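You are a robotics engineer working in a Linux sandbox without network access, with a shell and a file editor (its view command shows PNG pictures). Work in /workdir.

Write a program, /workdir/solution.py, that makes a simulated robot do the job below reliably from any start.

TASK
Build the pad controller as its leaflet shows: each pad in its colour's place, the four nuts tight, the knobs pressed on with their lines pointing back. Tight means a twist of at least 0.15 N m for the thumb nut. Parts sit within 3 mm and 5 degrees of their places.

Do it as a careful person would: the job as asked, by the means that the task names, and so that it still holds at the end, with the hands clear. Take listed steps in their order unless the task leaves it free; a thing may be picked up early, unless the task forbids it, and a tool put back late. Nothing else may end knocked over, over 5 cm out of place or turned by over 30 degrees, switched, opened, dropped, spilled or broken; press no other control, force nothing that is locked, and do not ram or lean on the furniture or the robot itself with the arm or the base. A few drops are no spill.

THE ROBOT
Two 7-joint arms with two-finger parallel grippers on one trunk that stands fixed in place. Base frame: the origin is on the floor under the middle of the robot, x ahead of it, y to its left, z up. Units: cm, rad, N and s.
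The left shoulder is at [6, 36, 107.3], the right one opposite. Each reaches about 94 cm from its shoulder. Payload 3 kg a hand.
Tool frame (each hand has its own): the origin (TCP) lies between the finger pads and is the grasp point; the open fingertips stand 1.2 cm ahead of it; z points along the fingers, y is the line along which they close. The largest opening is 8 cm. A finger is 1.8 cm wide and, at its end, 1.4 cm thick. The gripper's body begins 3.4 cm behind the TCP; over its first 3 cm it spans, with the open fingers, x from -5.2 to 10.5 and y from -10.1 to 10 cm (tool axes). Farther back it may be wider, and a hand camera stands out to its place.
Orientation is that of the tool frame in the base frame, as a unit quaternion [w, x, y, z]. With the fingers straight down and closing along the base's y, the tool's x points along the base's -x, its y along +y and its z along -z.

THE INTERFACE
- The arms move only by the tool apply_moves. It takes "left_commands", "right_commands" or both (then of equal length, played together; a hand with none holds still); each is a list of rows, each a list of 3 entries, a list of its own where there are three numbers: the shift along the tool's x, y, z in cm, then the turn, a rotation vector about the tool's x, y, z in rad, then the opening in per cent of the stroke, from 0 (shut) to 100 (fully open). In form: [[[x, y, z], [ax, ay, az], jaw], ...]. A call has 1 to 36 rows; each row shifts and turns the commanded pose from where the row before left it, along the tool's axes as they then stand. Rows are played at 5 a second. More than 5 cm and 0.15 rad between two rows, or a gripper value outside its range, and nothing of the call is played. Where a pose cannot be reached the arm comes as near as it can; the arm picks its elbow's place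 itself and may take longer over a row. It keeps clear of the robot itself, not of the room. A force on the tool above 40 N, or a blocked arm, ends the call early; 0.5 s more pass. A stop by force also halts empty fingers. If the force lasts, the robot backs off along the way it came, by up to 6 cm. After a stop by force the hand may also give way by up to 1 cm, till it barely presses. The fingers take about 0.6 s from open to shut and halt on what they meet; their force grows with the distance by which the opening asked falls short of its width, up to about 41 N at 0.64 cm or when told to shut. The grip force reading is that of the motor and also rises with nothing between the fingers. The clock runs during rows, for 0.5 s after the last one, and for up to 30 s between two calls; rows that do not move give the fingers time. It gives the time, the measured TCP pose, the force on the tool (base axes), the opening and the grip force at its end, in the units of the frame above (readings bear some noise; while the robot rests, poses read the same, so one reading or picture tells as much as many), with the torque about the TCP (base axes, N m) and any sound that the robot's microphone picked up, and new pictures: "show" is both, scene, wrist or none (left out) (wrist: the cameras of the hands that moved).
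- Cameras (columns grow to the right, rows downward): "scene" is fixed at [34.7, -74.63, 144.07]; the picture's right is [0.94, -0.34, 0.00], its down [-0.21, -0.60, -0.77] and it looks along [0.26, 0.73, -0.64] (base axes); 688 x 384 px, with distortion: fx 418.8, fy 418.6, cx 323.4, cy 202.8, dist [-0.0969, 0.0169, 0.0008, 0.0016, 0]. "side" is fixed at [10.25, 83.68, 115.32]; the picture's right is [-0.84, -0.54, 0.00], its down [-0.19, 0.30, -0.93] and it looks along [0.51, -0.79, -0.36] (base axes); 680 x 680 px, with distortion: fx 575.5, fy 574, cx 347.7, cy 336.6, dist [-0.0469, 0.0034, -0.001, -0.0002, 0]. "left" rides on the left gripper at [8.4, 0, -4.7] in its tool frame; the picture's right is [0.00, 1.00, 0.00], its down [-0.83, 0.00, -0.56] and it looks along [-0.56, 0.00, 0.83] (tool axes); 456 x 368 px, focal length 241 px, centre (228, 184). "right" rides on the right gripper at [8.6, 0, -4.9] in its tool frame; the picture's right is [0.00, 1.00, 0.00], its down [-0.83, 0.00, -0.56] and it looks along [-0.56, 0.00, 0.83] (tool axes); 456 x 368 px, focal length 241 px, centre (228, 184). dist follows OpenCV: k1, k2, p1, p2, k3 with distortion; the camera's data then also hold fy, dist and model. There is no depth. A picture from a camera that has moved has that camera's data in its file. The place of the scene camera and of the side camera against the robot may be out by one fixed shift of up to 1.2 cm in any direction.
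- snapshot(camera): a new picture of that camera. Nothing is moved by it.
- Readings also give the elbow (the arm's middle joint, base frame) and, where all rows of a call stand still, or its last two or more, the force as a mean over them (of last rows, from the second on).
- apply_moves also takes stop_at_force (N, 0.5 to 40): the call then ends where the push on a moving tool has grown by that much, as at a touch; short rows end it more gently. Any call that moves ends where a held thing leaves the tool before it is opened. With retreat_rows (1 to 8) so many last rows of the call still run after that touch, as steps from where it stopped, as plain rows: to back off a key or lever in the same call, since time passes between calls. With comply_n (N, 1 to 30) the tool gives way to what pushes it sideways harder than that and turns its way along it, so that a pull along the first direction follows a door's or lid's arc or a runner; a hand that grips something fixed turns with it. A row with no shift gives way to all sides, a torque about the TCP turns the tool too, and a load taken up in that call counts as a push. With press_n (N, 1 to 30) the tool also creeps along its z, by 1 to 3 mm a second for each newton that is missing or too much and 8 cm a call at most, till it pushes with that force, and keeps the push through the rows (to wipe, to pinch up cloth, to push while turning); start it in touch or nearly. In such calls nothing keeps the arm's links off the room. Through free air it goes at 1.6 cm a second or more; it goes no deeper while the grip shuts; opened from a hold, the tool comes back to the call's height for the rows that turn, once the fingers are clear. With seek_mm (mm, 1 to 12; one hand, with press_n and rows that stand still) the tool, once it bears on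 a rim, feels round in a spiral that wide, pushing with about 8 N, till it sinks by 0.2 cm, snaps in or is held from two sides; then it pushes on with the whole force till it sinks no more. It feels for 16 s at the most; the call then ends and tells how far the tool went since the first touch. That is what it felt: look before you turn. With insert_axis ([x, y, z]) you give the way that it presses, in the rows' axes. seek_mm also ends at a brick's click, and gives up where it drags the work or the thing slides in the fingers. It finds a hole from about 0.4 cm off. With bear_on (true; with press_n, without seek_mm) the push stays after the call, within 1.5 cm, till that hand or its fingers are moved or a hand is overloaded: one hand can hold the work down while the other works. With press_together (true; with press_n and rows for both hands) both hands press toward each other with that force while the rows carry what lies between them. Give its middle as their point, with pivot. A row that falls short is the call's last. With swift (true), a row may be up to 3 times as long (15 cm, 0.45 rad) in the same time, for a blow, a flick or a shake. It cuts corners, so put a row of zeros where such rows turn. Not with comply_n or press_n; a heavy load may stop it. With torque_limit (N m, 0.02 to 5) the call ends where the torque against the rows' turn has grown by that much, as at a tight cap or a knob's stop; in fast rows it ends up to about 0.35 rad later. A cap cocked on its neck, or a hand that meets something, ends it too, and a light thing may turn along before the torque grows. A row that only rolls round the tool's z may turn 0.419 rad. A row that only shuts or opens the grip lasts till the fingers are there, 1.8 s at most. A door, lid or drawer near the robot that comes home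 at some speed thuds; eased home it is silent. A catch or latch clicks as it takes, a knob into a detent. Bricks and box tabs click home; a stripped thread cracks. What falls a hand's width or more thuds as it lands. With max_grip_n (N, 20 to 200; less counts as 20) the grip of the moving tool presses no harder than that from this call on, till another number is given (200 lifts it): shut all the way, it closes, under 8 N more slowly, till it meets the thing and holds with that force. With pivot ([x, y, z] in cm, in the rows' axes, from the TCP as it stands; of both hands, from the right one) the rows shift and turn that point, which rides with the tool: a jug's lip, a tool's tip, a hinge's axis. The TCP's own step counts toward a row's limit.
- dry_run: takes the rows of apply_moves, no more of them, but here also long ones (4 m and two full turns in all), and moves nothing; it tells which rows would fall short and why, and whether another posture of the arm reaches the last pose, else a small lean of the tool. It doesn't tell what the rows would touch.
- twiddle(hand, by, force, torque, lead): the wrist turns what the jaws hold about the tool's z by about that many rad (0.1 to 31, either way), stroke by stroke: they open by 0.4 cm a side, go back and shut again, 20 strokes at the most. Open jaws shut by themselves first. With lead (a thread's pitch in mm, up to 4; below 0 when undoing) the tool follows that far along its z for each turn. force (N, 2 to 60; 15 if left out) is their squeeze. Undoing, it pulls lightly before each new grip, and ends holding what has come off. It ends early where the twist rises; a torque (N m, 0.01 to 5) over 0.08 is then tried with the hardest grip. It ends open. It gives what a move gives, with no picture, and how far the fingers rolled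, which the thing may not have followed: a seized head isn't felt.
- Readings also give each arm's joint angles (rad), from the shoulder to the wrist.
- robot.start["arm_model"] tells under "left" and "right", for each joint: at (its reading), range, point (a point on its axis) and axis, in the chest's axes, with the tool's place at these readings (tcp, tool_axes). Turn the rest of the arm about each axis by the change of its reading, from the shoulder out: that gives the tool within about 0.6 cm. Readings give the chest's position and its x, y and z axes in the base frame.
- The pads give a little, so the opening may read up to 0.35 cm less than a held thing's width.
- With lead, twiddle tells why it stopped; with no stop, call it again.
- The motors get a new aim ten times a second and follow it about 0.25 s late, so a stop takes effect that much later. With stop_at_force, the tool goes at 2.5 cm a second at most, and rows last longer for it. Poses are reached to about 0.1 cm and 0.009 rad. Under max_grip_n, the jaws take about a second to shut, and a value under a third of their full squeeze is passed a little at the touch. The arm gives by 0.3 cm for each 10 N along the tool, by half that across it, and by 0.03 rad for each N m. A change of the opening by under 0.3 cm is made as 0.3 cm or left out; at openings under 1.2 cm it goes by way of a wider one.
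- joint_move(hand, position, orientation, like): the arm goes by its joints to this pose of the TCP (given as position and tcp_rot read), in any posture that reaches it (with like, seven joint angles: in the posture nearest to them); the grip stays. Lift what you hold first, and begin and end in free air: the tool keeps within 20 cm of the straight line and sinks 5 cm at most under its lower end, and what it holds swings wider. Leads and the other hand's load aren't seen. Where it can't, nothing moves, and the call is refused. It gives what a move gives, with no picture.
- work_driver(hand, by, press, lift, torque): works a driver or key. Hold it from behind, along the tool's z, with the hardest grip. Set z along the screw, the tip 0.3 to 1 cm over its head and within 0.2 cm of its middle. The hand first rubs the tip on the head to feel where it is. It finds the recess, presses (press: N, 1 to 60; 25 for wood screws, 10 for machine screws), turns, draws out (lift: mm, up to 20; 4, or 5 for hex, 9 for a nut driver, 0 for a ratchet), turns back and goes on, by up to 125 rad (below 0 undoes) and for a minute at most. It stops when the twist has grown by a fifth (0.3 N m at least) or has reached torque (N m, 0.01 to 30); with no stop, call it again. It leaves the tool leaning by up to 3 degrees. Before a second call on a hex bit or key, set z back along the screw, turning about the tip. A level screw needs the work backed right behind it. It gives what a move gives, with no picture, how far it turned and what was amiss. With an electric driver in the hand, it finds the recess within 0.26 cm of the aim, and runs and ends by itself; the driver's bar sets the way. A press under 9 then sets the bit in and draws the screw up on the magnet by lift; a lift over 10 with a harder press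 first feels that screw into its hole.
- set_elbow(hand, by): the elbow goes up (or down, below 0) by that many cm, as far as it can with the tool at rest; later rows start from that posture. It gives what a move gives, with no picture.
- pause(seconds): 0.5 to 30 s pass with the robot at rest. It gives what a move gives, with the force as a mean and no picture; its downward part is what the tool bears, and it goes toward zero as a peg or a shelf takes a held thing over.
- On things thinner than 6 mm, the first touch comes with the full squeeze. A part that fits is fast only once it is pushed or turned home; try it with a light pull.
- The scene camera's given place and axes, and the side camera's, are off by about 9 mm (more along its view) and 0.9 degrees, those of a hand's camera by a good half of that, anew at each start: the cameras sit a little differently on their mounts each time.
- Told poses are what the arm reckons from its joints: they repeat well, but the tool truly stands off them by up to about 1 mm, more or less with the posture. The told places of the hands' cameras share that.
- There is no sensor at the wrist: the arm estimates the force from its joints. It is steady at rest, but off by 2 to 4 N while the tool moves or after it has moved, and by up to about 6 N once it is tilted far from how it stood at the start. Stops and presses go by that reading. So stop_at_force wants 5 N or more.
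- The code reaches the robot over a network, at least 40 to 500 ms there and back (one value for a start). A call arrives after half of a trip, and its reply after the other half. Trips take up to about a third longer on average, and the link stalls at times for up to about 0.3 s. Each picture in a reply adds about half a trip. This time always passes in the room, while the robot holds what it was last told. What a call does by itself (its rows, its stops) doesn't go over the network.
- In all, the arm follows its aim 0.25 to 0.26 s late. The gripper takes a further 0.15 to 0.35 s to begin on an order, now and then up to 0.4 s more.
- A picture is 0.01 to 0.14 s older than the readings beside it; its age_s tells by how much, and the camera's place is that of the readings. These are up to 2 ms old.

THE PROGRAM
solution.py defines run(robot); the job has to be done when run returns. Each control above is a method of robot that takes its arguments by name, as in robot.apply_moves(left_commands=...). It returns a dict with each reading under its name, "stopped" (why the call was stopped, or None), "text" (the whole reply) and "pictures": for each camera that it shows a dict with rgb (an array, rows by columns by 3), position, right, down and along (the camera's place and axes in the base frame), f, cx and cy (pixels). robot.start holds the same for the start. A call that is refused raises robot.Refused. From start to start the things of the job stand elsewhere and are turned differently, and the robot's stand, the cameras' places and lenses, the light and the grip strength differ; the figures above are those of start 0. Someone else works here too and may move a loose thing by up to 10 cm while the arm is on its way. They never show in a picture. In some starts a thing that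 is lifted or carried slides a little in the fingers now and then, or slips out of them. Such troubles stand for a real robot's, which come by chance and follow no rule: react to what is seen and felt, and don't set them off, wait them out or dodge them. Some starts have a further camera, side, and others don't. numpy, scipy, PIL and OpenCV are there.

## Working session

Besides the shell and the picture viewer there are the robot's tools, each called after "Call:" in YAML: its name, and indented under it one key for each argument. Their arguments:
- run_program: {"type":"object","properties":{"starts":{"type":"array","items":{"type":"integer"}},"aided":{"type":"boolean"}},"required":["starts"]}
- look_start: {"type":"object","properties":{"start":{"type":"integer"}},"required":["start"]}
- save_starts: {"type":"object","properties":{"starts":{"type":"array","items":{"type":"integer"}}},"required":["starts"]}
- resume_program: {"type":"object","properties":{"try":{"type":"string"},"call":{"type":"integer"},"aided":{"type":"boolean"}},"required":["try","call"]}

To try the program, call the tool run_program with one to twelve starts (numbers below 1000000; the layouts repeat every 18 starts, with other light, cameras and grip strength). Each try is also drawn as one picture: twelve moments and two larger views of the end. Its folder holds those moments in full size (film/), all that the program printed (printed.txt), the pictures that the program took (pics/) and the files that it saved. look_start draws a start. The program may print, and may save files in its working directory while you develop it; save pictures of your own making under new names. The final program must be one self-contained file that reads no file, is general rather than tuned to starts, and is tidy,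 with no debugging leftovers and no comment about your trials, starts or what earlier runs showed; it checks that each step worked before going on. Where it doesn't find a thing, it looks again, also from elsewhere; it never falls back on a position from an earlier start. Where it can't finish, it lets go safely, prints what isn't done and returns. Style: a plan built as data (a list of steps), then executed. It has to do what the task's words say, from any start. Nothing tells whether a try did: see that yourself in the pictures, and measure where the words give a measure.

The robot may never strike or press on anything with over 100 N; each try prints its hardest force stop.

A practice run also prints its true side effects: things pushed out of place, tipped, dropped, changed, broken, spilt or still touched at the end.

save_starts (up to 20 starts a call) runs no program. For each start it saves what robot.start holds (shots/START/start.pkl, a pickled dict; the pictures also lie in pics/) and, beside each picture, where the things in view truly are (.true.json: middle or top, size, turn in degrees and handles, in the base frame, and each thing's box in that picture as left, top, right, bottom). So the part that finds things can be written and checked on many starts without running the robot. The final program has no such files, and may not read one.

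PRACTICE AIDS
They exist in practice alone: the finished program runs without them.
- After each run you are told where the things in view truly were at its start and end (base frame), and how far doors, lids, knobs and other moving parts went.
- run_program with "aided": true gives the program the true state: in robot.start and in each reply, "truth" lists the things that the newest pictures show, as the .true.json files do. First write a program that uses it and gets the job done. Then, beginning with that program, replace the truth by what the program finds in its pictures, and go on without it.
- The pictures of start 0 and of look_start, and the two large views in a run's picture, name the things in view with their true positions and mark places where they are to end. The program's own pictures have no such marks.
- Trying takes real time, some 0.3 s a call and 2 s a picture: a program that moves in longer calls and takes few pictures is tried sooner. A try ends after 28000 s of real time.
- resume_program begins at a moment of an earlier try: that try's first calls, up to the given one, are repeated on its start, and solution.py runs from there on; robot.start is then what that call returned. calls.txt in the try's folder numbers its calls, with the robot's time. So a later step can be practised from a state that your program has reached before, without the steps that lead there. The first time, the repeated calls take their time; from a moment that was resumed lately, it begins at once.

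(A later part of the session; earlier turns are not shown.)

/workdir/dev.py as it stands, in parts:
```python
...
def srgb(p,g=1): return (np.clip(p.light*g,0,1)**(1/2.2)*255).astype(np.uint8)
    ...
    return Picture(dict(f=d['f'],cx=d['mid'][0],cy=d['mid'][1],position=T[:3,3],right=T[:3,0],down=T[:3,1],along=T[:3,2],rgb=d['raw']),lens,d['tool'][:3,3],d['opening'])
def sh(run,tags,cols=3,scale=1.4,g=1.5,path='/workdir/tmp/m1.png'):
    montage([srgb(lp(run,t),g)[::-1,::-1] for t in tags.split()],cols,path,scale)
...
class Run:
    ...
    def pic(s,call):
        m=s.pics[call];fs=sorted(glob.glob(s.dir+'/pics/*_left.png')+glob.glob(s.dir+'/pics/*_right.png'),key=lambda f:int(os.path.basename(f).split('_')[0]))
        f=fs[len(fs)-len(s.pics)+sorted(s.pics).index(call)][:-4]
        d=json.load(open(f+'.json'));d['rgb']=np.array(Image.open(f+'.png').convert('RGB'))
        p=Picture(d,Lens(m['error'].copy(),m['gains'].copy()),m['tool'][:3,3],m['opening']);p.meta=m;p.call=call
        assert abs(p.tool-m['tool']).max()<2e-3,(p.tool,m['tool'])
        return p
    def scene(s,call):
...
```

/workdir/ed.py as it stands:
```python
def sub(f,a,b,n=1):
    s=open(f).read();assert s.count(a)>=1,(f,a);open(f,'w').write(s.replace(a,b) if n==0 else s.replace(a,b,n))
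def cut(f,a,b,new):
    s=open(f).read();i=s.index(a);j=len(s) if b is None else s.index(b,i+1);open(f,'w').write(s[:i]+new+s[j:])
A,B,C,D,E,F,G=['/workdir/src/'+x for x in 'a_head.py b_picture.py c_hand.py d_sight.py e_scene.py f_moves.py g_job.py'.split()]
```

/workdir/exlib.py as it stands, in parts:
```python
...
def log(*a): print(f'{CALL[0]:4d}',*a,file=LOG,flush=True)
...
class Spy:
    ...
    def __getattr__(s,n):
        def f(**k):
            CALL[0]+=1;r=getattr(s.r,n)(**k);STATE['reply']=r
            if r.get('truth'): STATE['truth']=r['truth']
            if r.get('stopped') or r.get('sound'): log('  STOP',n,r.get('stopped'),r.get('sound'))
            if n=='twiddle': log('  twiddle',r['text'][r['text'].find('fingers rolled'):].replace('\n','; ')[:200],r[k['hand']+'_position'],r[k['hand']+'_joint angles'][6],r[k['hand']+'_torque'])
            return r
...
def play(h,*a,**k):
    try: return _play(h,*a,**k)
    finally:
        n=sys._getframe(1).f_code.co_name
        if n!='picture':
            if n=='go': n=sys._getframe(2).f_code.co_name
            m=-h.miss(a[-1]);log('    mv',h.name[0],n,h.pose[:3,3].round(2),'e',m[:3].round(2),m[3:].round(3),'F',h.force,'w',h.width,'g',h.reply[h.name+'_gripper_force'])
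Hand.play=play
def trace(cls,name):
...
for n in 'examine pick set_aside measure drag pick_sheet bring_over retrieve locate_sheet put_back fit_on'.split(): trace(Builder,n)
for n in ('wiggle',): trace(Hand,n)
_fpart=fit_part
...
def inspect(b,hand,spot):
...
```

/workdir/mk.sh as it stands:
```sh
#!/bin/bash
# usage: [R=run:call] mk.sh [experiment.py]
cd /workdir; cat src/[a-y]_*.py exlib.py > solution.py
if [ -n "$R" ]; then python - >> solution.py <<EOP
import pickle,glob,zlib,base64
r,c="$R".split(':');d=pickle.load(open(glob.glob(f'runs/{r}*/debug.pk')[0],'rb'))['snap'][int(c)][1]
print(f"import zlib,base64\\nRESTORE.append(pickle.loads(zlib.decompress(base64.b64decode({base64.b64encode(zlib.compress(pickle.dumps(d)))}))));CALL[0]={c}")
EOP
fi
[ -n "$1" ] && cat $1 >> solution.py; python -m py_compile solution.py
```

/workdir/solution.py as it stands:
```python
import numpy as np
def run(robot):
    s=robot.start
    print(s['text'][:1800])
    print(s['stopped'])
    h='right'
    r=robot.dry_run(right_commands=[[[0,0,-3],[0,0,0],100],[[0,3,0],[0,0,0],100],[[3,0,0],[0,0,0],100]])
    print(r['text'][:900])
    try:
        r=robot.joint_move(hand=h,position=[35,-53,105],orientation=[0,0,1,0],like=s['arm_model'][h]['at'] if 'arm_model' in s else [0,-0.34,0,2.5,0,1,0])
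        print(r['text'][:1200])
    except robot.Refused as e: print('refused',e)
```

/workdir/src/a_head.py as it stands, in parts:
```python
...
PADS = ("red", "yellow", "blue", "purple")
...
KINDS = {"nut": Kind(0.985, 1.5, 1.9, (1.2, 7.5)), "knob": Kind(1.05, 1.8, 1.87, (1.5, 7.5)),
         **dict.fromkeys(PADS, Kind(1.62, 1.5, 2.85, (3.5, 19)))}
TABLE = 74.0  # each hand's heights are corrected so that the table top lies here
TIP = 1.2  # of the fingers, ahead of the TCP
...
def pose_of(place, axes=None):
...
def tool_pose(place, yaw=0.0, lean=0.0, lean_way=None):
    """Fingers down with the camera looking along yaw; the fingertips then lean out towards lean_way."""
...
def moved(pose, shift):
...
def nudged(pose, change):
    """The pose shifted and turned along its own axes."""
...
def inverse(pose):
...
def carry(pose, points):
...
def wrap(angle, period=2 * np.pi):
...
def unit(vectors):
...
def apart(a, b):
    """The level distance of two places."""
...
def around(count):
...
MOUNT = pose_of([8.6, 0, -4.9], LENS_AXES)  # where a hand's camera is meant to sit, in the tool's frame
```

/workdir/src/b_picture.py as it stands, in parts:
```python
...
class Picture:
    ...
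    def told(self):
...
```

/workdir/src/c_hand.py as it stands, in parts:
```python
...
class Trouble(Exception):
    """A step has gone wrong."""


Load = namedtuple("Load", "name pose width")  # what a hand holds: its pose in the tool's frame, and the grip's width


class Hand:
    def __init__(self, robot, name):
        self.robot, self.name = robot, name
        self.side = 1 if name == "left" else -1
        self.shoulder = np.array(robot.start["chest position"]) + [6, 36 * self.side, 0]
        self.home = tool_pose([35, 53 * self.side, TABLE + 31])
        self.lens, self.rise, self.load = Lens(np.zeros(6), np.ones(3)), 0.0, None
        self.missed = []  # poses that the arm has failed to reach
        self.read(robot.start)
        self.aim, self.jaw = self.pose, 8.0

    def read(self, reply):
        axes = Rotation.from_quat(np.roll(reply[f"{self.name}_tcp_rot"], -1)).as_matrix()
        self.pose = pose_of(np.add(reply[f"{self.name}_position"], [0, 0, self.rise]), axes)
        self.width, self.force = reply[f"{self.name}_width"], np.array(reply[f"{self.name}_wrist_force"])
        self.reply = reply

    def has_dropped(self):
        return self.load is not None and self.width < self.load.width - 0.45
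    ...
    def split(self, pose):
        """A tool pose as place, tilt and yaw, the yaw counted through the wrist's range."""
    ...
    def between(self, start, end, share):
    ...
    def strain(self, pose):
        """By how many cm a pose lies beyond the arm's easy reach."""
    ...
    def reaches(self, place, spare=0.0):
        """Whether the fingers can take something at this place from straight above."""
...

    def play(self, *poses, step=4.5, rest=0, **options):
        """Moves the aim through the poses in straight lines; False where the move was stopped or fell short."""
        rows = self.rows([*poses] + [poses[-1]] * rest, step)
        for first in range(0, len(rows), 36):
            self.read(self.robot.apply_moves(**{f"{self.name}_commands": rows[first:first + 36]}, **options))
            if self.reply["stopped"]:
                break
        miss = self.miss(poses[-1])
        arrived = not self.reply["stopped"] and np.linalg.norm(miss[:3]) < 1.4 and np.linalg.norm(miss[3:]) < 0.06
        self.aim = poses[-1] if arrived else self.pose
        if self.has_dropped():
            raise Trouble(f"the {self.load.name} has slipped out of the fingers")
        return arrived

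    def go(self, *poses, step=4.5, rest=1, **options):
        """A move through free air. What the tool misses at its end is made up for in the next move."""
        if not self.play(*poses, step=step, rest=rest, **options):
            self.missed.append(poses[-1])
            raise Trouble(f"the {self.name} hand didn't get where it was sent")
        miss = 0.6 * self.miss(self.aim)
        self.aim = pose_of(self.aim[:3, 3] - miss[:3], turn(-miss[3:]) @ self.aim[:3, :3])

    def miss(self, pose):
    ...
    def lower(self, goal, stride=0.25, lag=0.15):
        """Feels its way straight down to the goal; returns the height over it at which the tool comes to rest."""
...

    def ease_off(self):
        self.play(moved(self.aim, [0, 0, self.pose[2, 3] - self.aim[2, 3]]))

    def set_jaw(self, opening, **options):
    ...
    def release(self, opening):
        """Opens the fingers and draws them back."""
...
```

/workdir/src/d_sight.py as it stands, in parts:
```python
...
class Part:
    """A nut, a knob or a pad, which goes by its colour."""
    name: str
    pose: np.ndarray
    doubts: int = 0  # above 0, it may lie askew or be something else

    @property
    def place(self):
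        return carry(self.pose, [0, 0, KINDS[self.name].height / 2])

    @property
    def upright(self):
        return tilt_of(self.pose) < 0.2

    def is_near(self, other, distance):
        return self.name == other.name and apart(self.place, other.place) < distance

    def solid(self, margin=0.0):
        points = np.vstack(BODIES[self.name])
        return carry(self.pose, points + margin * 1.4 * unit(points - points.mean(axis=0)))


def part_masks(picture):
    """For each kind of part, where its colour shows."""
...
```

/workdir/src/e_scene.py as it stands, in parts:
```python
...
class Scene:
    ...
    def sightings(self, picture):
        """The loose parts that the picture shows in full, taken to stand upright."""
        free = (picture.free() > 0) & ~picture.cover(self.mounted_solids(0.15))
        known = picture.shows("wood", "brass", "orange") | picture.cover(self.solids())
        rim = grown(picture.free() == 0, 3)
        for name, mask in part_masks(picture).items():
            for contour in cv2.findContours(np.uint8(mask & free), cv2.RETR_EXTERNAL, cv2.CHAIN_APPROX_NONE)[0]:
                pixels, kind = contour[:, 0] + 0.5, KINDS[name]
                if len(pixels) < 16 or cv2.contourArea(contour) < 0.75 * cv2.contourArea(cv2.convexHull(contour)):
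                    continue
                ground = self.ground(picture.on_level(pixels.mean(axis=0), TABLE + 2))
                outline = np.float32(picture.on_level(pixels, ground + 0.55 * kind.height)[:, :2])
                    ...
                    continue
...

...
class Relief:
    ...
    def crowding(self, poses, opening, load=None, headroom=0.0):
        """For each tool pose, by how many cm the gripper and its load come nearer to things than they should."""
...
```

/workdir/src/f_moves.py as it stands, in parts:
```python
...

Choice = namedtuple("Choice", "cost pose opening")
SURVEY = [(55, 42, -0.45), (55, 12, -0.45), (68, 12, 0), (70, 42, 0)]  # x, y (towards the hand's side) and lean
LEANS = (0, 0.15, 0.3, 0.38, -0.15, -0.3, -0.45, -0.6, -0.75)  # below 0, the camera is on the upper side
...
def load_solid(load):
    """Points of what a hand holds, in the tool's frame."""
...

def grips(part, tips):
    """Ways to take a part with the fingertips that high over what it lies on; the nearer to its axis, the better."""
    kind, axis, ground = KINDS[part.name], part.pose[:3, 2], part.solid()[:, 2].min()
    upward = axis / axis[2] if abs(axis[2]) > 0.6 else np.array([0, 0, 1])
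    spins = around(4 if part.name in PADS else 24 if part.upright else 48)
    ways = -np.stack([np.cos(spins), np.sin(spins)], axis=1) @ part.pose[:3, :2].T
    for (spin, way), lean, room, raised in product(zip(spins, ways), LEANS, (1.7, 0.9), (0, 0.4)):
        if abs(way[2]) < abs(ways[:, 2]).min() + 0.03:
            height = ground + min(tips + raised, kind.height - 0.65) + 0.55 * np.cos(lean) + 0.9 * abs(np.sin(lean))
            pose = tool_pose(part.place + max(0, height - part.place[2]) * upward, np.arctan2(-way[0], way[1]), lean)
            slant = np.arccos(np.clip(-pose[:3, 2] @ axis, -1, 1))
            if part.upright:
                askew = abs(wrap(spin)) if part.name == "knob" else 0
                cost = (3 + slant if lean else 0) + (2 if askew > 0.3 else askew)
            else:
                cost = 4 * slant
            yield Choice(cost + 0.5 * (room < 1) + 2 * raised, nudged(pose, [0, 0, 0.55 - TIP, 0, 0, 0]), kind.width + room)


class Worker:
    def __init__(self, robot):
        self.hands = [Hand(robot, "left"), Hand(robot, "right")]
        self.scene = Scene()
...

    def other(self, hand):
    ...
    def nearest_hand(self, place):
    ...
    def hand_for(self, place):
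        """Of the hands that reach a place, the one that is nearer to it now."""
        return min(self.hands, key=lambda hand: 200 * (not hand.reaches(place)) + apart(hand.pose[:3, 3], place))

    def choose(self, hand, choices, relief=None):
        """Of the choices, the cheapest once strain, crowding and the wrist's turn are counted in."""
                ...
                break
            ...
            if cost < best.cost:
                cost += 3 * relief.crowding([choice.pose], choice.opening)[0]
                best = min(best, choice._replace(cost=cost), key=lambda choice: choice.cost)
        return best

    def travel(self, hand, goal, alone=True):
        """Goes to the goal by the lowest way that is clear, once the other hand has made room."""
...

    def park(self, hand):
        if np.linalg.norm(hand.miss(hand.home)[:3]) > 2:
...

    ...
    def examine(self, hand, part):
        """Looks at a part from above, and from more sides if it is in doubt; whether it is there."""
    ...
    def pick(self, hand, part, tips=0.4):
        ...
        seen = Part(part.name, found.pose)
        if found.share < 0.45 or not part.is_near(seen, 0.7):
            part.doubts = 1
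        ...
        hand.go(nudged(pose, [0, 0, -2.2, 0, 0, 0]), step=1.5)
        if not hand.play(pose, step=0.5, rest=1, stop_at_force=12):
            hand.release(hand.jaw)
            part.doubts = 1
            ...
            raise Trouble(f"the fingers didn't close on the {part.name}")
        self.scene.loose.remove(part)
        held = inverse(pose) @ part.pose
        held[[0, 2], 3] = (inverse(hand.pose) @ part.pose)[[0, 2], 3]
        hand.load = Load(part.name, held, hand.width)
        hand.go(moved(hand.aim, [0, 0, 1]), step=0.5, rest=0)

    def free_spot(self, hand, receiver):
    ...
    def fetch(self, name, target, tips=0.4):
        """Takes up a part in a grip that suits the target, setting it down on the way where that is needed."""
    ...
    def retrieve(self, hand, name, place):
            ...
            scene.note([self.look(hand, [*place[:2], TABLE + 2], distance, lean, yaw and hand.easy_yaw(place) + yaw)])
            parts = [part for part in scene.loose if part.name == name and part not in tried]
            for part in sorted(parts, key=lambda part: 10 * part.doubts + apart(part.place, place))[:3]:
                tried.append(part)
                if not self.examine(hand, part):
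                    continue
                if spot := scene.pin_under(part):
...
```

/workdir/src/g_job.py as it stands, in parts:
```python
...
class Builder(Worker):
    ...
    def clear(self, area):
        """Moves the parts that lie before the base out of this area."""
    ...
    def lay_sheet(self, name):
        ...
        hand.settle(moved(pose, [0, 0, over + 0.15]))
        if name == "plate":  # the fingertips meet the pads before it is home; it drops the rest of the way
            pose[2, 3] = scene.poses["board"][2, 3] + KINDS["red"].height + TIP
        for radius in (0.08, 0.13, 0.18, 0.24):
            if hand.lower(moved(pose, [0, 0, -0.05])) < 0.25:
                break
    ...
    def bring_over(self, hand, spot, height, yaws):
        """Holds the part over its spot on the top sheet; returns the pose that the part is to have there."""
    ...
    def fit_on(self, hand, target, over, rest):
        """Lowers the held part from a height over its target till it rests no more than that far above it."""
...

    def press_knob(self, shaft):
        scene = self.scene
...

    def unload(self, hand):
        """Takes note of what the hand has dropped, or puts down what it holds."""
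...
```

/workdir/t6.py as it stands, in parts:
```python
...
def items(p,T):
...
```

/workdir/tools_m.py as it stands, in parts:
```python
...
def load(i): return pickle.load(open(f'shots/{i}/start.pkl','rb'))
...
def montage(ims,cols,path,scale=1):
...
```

```bash
cd /workdir && python - <<'E'
from dev import *
r=Run('030_start0');p=r.pic(280);sc=r.scene(277)
print([(t['name'],t['centre'],t.get('tilt')) for t in p.meta['truth'] if 'nut' in t['name']])
print([(q.name,q.place.round(1),q.doubts) for q in sc.loose if q.name=='nut'])
print([(q.name,q.place.round(1),q.doubts) for q in sc.sightings(p)])
m=part_masks(p)['nut']
montage([srgb(p,1.5)[::-1,::-1],np.repeat(np.uint8(m*255)[::-1,::-1,None],3,2)],2,'tmp/m1.png',1.5)
E
awk '$1>=294 && $1<=330' runs/030_start0/log.txt | grep -v " mv \| pic " | cut -c1-200
```

```text
 296   part examine nut [59.190 -33.266 74.000 y0.468 t0.000 0.000] d [0.    0.001 0.   ] 0.048 share 0.72 29 true [ 59.3 -33.3  74.7] -135.0 tilt 0 [74.0, 75.5]
 296 > pick right nut[59.190 -33.267 74.000 y0.420 t0.000 0.000]?0 0.4
 298   part pick nut [59.226 -33.283 74.000 y0.320 t0.000 0.000] d [ 0.037 -0.016  0.   ] -0.100 share 0.90 55 true [ 59.3 -33.3  74.7] -135.0 tilt 0 [74.0, 75.5]
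 302 > set_aside right left
 311 > examine left nut[51.500 -23.000 74.000 y0.417 t0.000 0.000]?0
 314   part examine nut [51.584 -23.116 74.000 y0.727 t0.000 0.000] d [0.067 0.006 0.   ] -0.027 share 0.85 34 true [ 51.6 -23.   74.7] -129.0 tilt 0 [74.0, 75.5]
 314 > pick left nut[51.517 -23.122 74.000 y0.755 t0.000 0.000]?0 0.4
 316   part pick nut [51.534 -23.003 74.000 y0.829 t0.000 0.000] d [0.017 0.118 0.   ] 0.074 share 0.90 55 true [ 51.6 -23.   74.7] -129.0 tilt 0 [74.0, 75.5]
 320 > bring_over left (-11.1, 5.0) 2.6 [0.    0.262 0.524 0.785 1.047 1.309 1.571 1.833 2.094 2.356 2.618 2.88  3.142 3.403 3.665 3.927 4.189 4.451 4.712 4.974 5.236 5.498 5.76  6.021]
 322   inhand nut  [0.026 0.    1.555] d [0.    0.    0.015] [ 0. -0.  0.]
 322   fit bring_over 404 [67.983 7.944 76.758 y-1.560 t0.000 0.000] d [0.11  0.017 0.058] 0.001 share 0.97 84
 322 > fit_on left [72.867 19.095 76.758 y0.272 t0.000 0.000] 1.45 0.75Traceback (most recent call last):
  File "<stdin>", line 2, in <module>
  File "/workdir/dev.py", line 82, in pic
    assert abs(p.tool-m['tool']).max()<2e-3,(p.tool,m['tool'])
           ^^^^^^^^^^^^^^^^^^^^^^^^^^^^^^^^
AssertionError: (array([[ -0.748,  -0.654,  -0.11 ,  57.44 ],
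       [ -0.647,   0.756,  -0.096, -15.38 ],
       [  0.146,  -0.001,  -0.989,  93.119],
       [  0.   ,   0.   ,   0.   ,   1.   ]]), array([[ -0.827,   0.001,  -0.563,  57.44 ],
       [  0.001,   1.   ,  -0.001, -15.38 ],
       [  0.563,  -0.001,  -0.827,  93.119],
       [  0.   ,   0.   ,   0.   ,   1.   ]]))
```

View /workdir/tmp/m1.png

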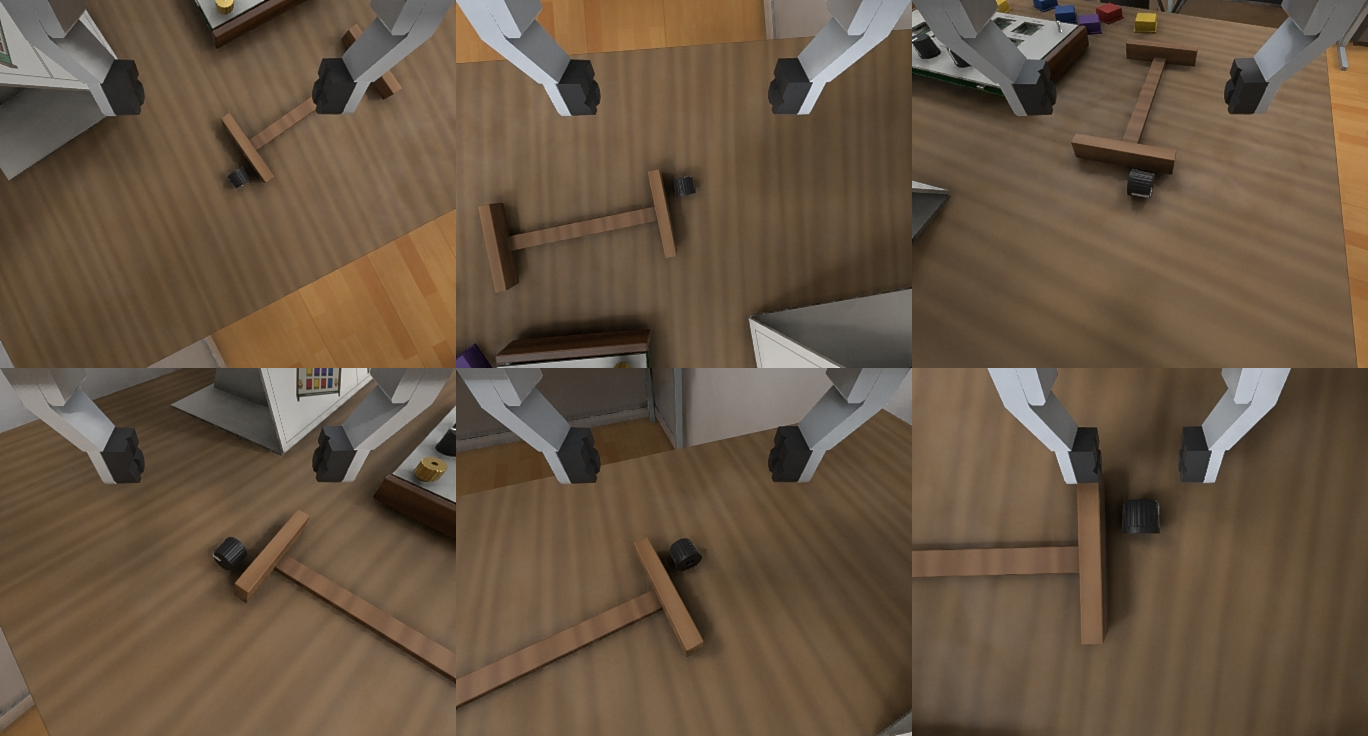

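```bash
cd /workdir && python - <<'E'
from ed import *
sub('dev.py',"        f=fs[len(fs)-len(s.pics)+sorted(s.pics).index(call)][:-4]\n","""        k=len(fs)-len(s.pics)+sorted(s.pics).index(call);told=m['tool']@MOUNT
        def off(i):
            d=json.load(open(fs[i][:-4]+'.json'));return np.linalg.norm(np.array(d['position'])[:2]-told[:2,3])+30*np.linalg.norm(np.array(d['along'])-told[:3,2])>0.7
        f=fs[next(i for i in range(k,-1,-1) if not off(i))][:-4]
""")
E
python - <<'E'
from dev import *
r=Run('030_start0');p=r.pic(280);sc=r.scene(277)
print([(t['name'],t['centre'],t.get('tilt')) for t in p.meta['truth'] if 'nut' in t['name']])
print([(q.name,q.place.round(1),q.doubts) for q in sc.loose if q.name=='nut'])
print([(q.name,q.place.round(1),q.doubts) for q in sc.sightings(p)])
m=part_masks(p)['nut']
montage([srgb(p,1.5)[::-1,::-1],np.repeat(np.uint8(m*255)[::-1,::-1,None],3,2)],2,'tmp/m1.png',1.5)
E
```

```text
[('thumb nut', [59.3, -33.3, 74.7], 0), ('thumb nut', [65.3, -38.4, 74.7], 0), ('thumb nut', [53.2, -37.6, 74.7], 0), ('thumb nut', [47.3, -17.8, 74.7], 180)]
[('nut', array([ 59.2, -33.3,  74.8]), 0), ('nut', array([ 53.1, -37.6,  74.8]), 0), ('nut', array([ 65.3, -38.4,  74.8]), 0), ('nut', array([87. , 21.4, 74.8]), 3), ('nut', array([ 89.8, -18.8,  74.8]), 2)]
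[('red', array([ 49.7, -14.5,  74.8]), 0), ('yellow', array([ 59.4, -33.7,  74.8]), 2), ('yellow', array([55.3,  1.4, 74.8]), 0), ('yellow', array([ 53.2, -37.9,  74.8]), 2), ('yellow', array([ 47.3, -17.8,  74.8]), 2), ('blue', array([50.4,  7.8, 74.8]), 0), ('purple', array([48.3, -8.1, 74.8]), 0), ('nut', array([ 59.3, -33.3,  74.8]), 0), ('nut', array([ 53.2, -37.5,  74.8]), 0)]
```

View /workdir/tmp/m1.png

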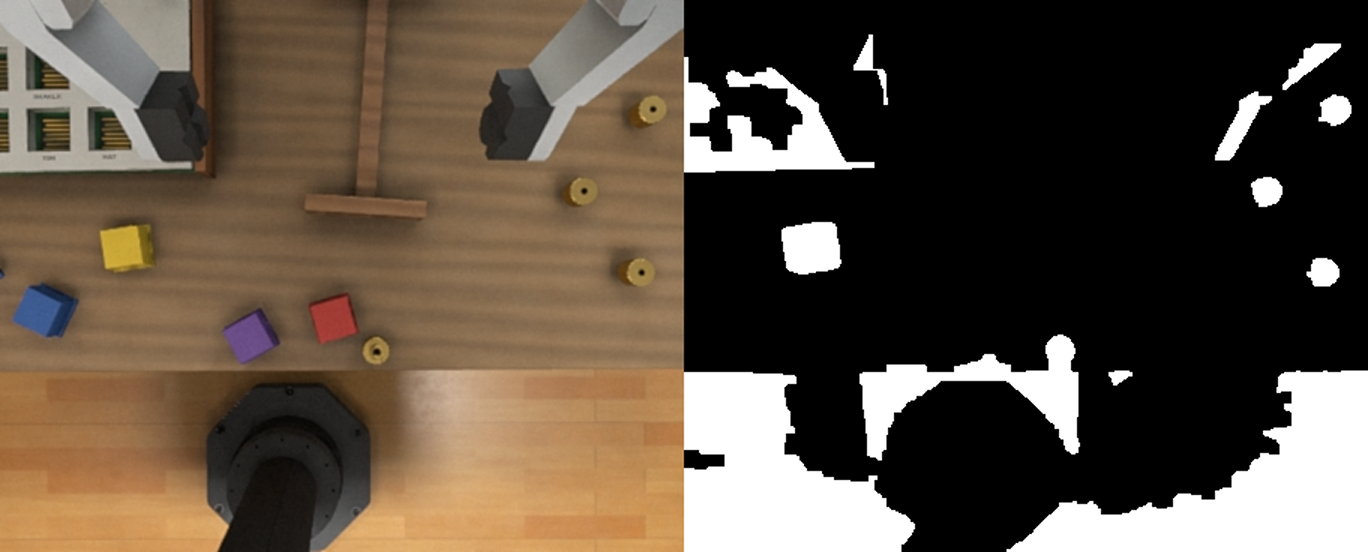

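```bash
cd /workdir && cp -r src tmp/src_030 && python - <<'E'
from ed import *
# hand
sub(C,'''    """A step has gone wrong."""

''','''    """A step has gone wrong."""


class Shortfall(Trouble):
    """An arm couldn't follow a move."""

''')
sub(C,'''        self.aim, self.jaw = self.pose, 8.0

    def read''','''        self.aim, self.jaw, self.posture = self.pose, 8.0, self.joints

    def read''')
sub(C,'''        self.reply = reply

''','''        self.joints, self.reply = list(reply[f"{self.name}_joint angles"]), reply

    def is_wound(self):
        """Whether the arm has drifted into a posture with its rolling joints near their ends."""
        return max(np.abs(self.joints[0:5:2])) > 2.1

''')
sub(C,'def play(self, *poses, step=4.5, rest=0, **options):','def play(self, *poses, step=4.5, rest=0, slack=1.4, **options):')
sub(C,'np.linalg.norm(miss[:3]) < 1.4 and','np.linalg.norm(miss[:3]) < slack and')
sub(C,'''            raise Trouble(f"the {self.name} hand didn't get where it was sent")''','''            raise (Trouble if self.reply["stopped"] else Shortfall)(f"the {self.name} hand didn't get where it was sent")''')
sub(C,'''    def ease_off(self):
''','''    def press(self, force):
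        """Pushes straight down till the tool bears that force."""
        self.ease_off()
        idle = self.force[2]
        for _ in range(13):
            if self.force[2] - idle > force or not self.play(moved(self.aim, [0, 0, -0.2]), rest=1, slack=3.5):
                break
        self.ease_off()

    def tug(self):
        """Pulls lightly upwards; whether what the fingers hold is fast."""
        start = self.aim
        for _ in range(4):
            self.play(moved(self.aim, [0, 0, 0.15]), rest=1)
            if self.aim[2, 3] - self.pose[2, 3] > 0.17:
                self.play(moved(start, [0, 0, -0.3]), rest=1)
                return True
        return False

    def unwind(self):
        """Draws the hand up and in, and takes it home in the arm's first posture."""
        self.play(moved(self.aim, [0, 0, 4]), step=1.5)
        near = self.shoulder[:2] + 42 * unit(self.aim[:2, 3] - self.shoulder[:2])
        self.play(pose_of([*near, TABLE + 22], self.aim[:3, :3]), step=2.5)
        if self.pose[2, 3] < TABLE + 12:
            raise Trouble(f"the {self.name} arm is stuck")
        self.read(self.robot.joint_move(hand=self.name, position=(self.home[:3, 3] - [0, 0, self.rise]).tolist(),
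                                        orientation=[0, 0, 1, 0], like=self.posture))
        self.aim = self.pose

    def ease_off(self):
''')
# travel
cut(F,'    def travel(self','    def park(self','''    def route(self, hand, goal):
        """The lowest way to the goal that is clear."""
        relief = self.scene.relief(hand.load and hand.load.name)
        start, load, best = hand.aim, hand.load and load_solid(hand.load), (np.inf, None)
        for lift, bend in product((0, 1.5, 3, 5, 8, 30), (0, 9, 18)):
            cost = 0.03 * lift + 0.01 * bend
            if cost < best[0]:
                low = max(start[2, 3], goal[2, 3])
                top = max(low, min(low + lift, TABLE + 31))
                route = [moved(pose, [-back, 0, top - pose[2, 3]])
                         for pose, back in ((start, 0), (hand.between(start, goal, 0.5), bend), (goal, 0))] + [goal]
                way = list(hand.way(route, 1.5))
                cost += (relief.crowding(way, max(hand.jaw, hand.width), load, 0.7) ** 2).sum()
                cost += sum(max(0, hand.strain(pose) - 2) for pose in way[::4])
                best = min(best, (cost, route), key=lambda pair: pair[0])
        return best[1]

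    def travel(self, hand, goal, alone=True):
        """Goes to the goal once the other hand has made room; from a fresh posture where the arm can't follow."""
        if alone:
            self.park(self.other(hand))
        step = 2.5 if hand.load else 3.5
        if not hand.is_wound():
            with suppress(Shortfall):
                return hand.go(*self.route(hand, goal), step=step)
        hand.unwind()
        hand.go(*self.route(hand, goal), step=step)

''')
sub(F,'''                cost += 3 * relief.crowding([choice.pose], choice.opening)[0]
''','''                crowding = relief.crowding([choice.pose], choice.opening)[0]
                cost += crowding * (3 + 4 * crowding)
''')
cut(F,'def grips(','class Worker','''def grips(part, tips):
    """Ways to take a part with the fingertips that high over what it lies on; the nearer to its axis, the better."""
    kind, axis, ground = KINDS[part.name], part.pose[:3, 2], part.solid()[:, 2].min()
    upward = axis / axis[2] if abs(axis[2]) > 0.6 else np.array([0, 0, 1])
    spins = around(4 if part.name in PADS else 24 if part.upright else 48)
    ways = -np.stack([np.cos(spins), np.sin(spins)], axis=1) @ part.pose[:3, :2].T
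    spans = [(spin, way, kind.width) for spin, way in zip(spins, ways) if abs(way[2]) < abs(ways[:, 2]).min() + 0.03]
    spans += [(0, side * axis, kind.height) for side in (-1, 1) if abs(axis[2]) < 0.25]
    for (spin, way, width), lean, room, raised in product(spans, LEANS, (1.7, 0.9), (0, 0.4)):
        height = ground + min(tips + raised, kind.height - 0.65) + 0.55 * np.cos(lean) + 0.9 * abs(np.sin(lean))
        pose = tool_pose(part.place + max(0, height - part.place[2]) * upward, np.arctan2(-way[0], way[1]), lean)
        slant = np.arccos(np.clip(-pose[:3, 2] @ axis, -1, 1))
        if part.upright:
            askew = abs(wrap(spin)) if part.name == "knob" else 0
            cost = (3 + slant if lean else 0) + (2 if askew > 0.3 else askew)
        else:
            cost = 4 * slant + (2 + abs(lean)) * (width != kind.width)
        cost += 0.5 * (room < 1) + 2 * raised + 3 * sum(abs(pose[:3, 1] @ snag) > 0.9 for snag in part.snags)
        yield Choice(cost, nudged(pose, [0, 0, 0.55 - TIP, 0, 0, 0]), width + room, width)


''')
sub(F,'Choice = namedtuple("Choice", "cost pose opening")','Choice = namedtuple("Choice", "cost pose opening width", defaults=[None])  # width: of what a grip is to close on')
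sub(F,'found.share < 0.45 or not part.is_near(seen, 0.7)','found.share < 0.35 or not part.is_near(seen, 0.7)')
cut(F,'''        if not hand.play(pose, step=0.5, rest=1, stop_at_force=12):
            hand.release(hand.jaw)''','        self.scene.loose.remove(part)\n        held =','''        arrived = hand.play(pose, step=0.5, rest=1, stop_at_force=12)
        if arrived:
            hand.set_jaw(0, max_grip_n=20 if part.name in PADS else 200)
        if not arrived or abs(hand.width - grip.width) > (0.5 if part.doubts else 0.3):
            hand.release(grip.opening)
            part.doubts, part.snags = 1, [*part.snags, pose[:3, 1]]
            raise Trouble(f"the fingers didn't close on the {part.name}")
''')
sub(F,'''        hand.load = Load(part.name, held, hand.width)
        hand.go(moved(hand.aim, [0, 0, 1]), step=0.5, rest=0)
''','''        hand.load = Load(part.name, held, hand.width)
        hand.go(moved(hand.aim, [0, 0, 1]), step=0.5, rest=0)
''')
sub(F,'''            parts = [part for part in scene.loose if part.name == name and part not in tried]
''','''            parts = [part for part in scene.loose if part.name == name and part not in tried and apart(part.place, place) < 25]
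''')
sub(F,'''                tried.append(part)
                if not self.examine(hand, part):''','''                tried.append(part)
                hand = self.hand_for(part.place)
                if not self.examine(hand, part):''')
sub(F,'''        """Of the hands that reach a place, the one that is nearer to it now."""
        return min(self.hands, key=lambda hand: 200 * (not hand.reaches(place)) + apart(hand.pose[:3, 3], place))
''','''        """Of the hands that reach a place, the one that is nearer to it now; else that with the nearer shoulder."""
        hands = [hand for hand in self.hands if hand.reaches(place)] or [self.nearest_hand(place)]
        return min(hands, key=lambda hand: apart(hand.pose[:3, 3], place))
''')
sub(D,'''    doubts: int = 0  # above 0, it may lie askew or be something else
''','''    doubts: int = 0  # above 0, it may lie askew or be something else
    snags: tuple = ()  # the lines along which the fingers have failed to close on it
''')
sub(F,'[*part.snags, pose[:3, 1]]','(*part.snags, pose[:3, 1])')
sub(E,'''        for name, mask in part_masks(picture).items():
''','''        masks = part_masks(picture)
        for name, mask in [*masks.items(), ("nut", masks["yellow"])]:
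''')
# sheets
sub(G,'''        if name == "plate":  # the fingertips meet the pads before it is home; it drops the rest of the way
            pose[2, 3] = scene.poses["board"][2, 3] + KINDS["red"].height + TIP
        for radius in (0.08, 0.13, 0.18, 0.24):
            if hand.lower(moved(pose, [0, 0, -0.05])) < 0.25:''','''        # A sheet drops the last bit of the way: the fingertips would meet the pads, or pinch the board on the floor.
        pose[2, 3] = scene.poses["board"][2, 3] + KINDS["red"].height + TIP if name == "plate" else pose[2, 3] + 0.2
        for radius in (0.08, 0.13, 0.18, 0.24):
            if hand.lower(moved(pose, [0, 0, -0.05])) < 0.25:''')
cut(G,'    def press_knob(','    def unload(','''    def retake_knob(self, shaft):
        """Takes hold of a knob that stands on its shaft."""
        hand = self.hand_for(self.scene.mounted[shaft].place)
        self.inspect(hand, shaft)
        knob = self.scene.mounted[shaft].pose
        grips = [Choice(0, tool_pose(carry(knob, [0, 0, 0.5 + TIP]), yaw), 2.8) for yaw in around(24)]
        hand.jaw, pose = 2.8, self.choose(hand, grips).pose
        self.travel(hand, moved(pose, [0, 0, 2.5]))
        hand.go(pose, step=0.5)
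        hand.set_jaw(0, max_grip_n=200)
        if abs(hand.width - KINDS["knob"].width) > 0.3:
            hand.release(2.8)
            raise Trouble("the fingers didn't close on the knob")
        hand.load = Load("knob", inverse(hand.pose) @ knob, hand.width)
        return hand

    def press_knob(self, shaft):
        scene = self.scene
        if shaft in scene.mounted:
            hand, forces = self.retake_knob(shaft), [0]
        else:
            hand, forces = self.fetch("knob", carry(scene.poses["plate"], [*shaft, 0]), 0.5), [29, 33]
            self.fit_on(hand, moved(self.bring_over(hand, shaft, 2.8, [0]), [0, 0, 0.13]), 1.6, 0.4)
        scene.mounted.pop(shaft, None)
        for force in forces:
            hand.press(force)
            if hand.tug():
                scene.mounted[shaft] = Part("knob", hand.pose @ hand.load.pose)
                return hand.release(3.0)
        raise Trouble("the knob isn't fast on its shaft")

''')
sub('exlib.py',"'w',h.width,'g',h.reply[h.name+'_gripper_force'])","'w',h.width,'g',h.reply[h.name+'_gripper_force'],'q',' '.join(f'{q:.1f}' for q in h.joints))")
sub('exlib.py',"            if n=='twiddle':","""            for l in r['text'].split('\\n'):
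                if not any(l.startswith(w) for w in ('time_s','left_','right_','chest','left joints','right joints','truth','stopped')) and n!='twiddle' and l.strip(): log('  TEXT',l[:220])
            if n=='twiddle':""")
sub('exlib.py',"for n in ('wiggle',): trace(Hand,n)","for n in ('wiggle','unwind','press','tug'): trace(Hand,n)")
E
grep -n "press\|force=0" src/g_job.py | head; ./mk.sh
```

```text
394:    def press_knob(self, shaft):
403:            hand.press(force)
444:            with suppress(Trouble, hand.robot.Refused):
458:    *(Step(f"press on knob {index + 1}", Builder.press_knob, shaft) for index, shaft in enumerate(SHAFTS)),
```

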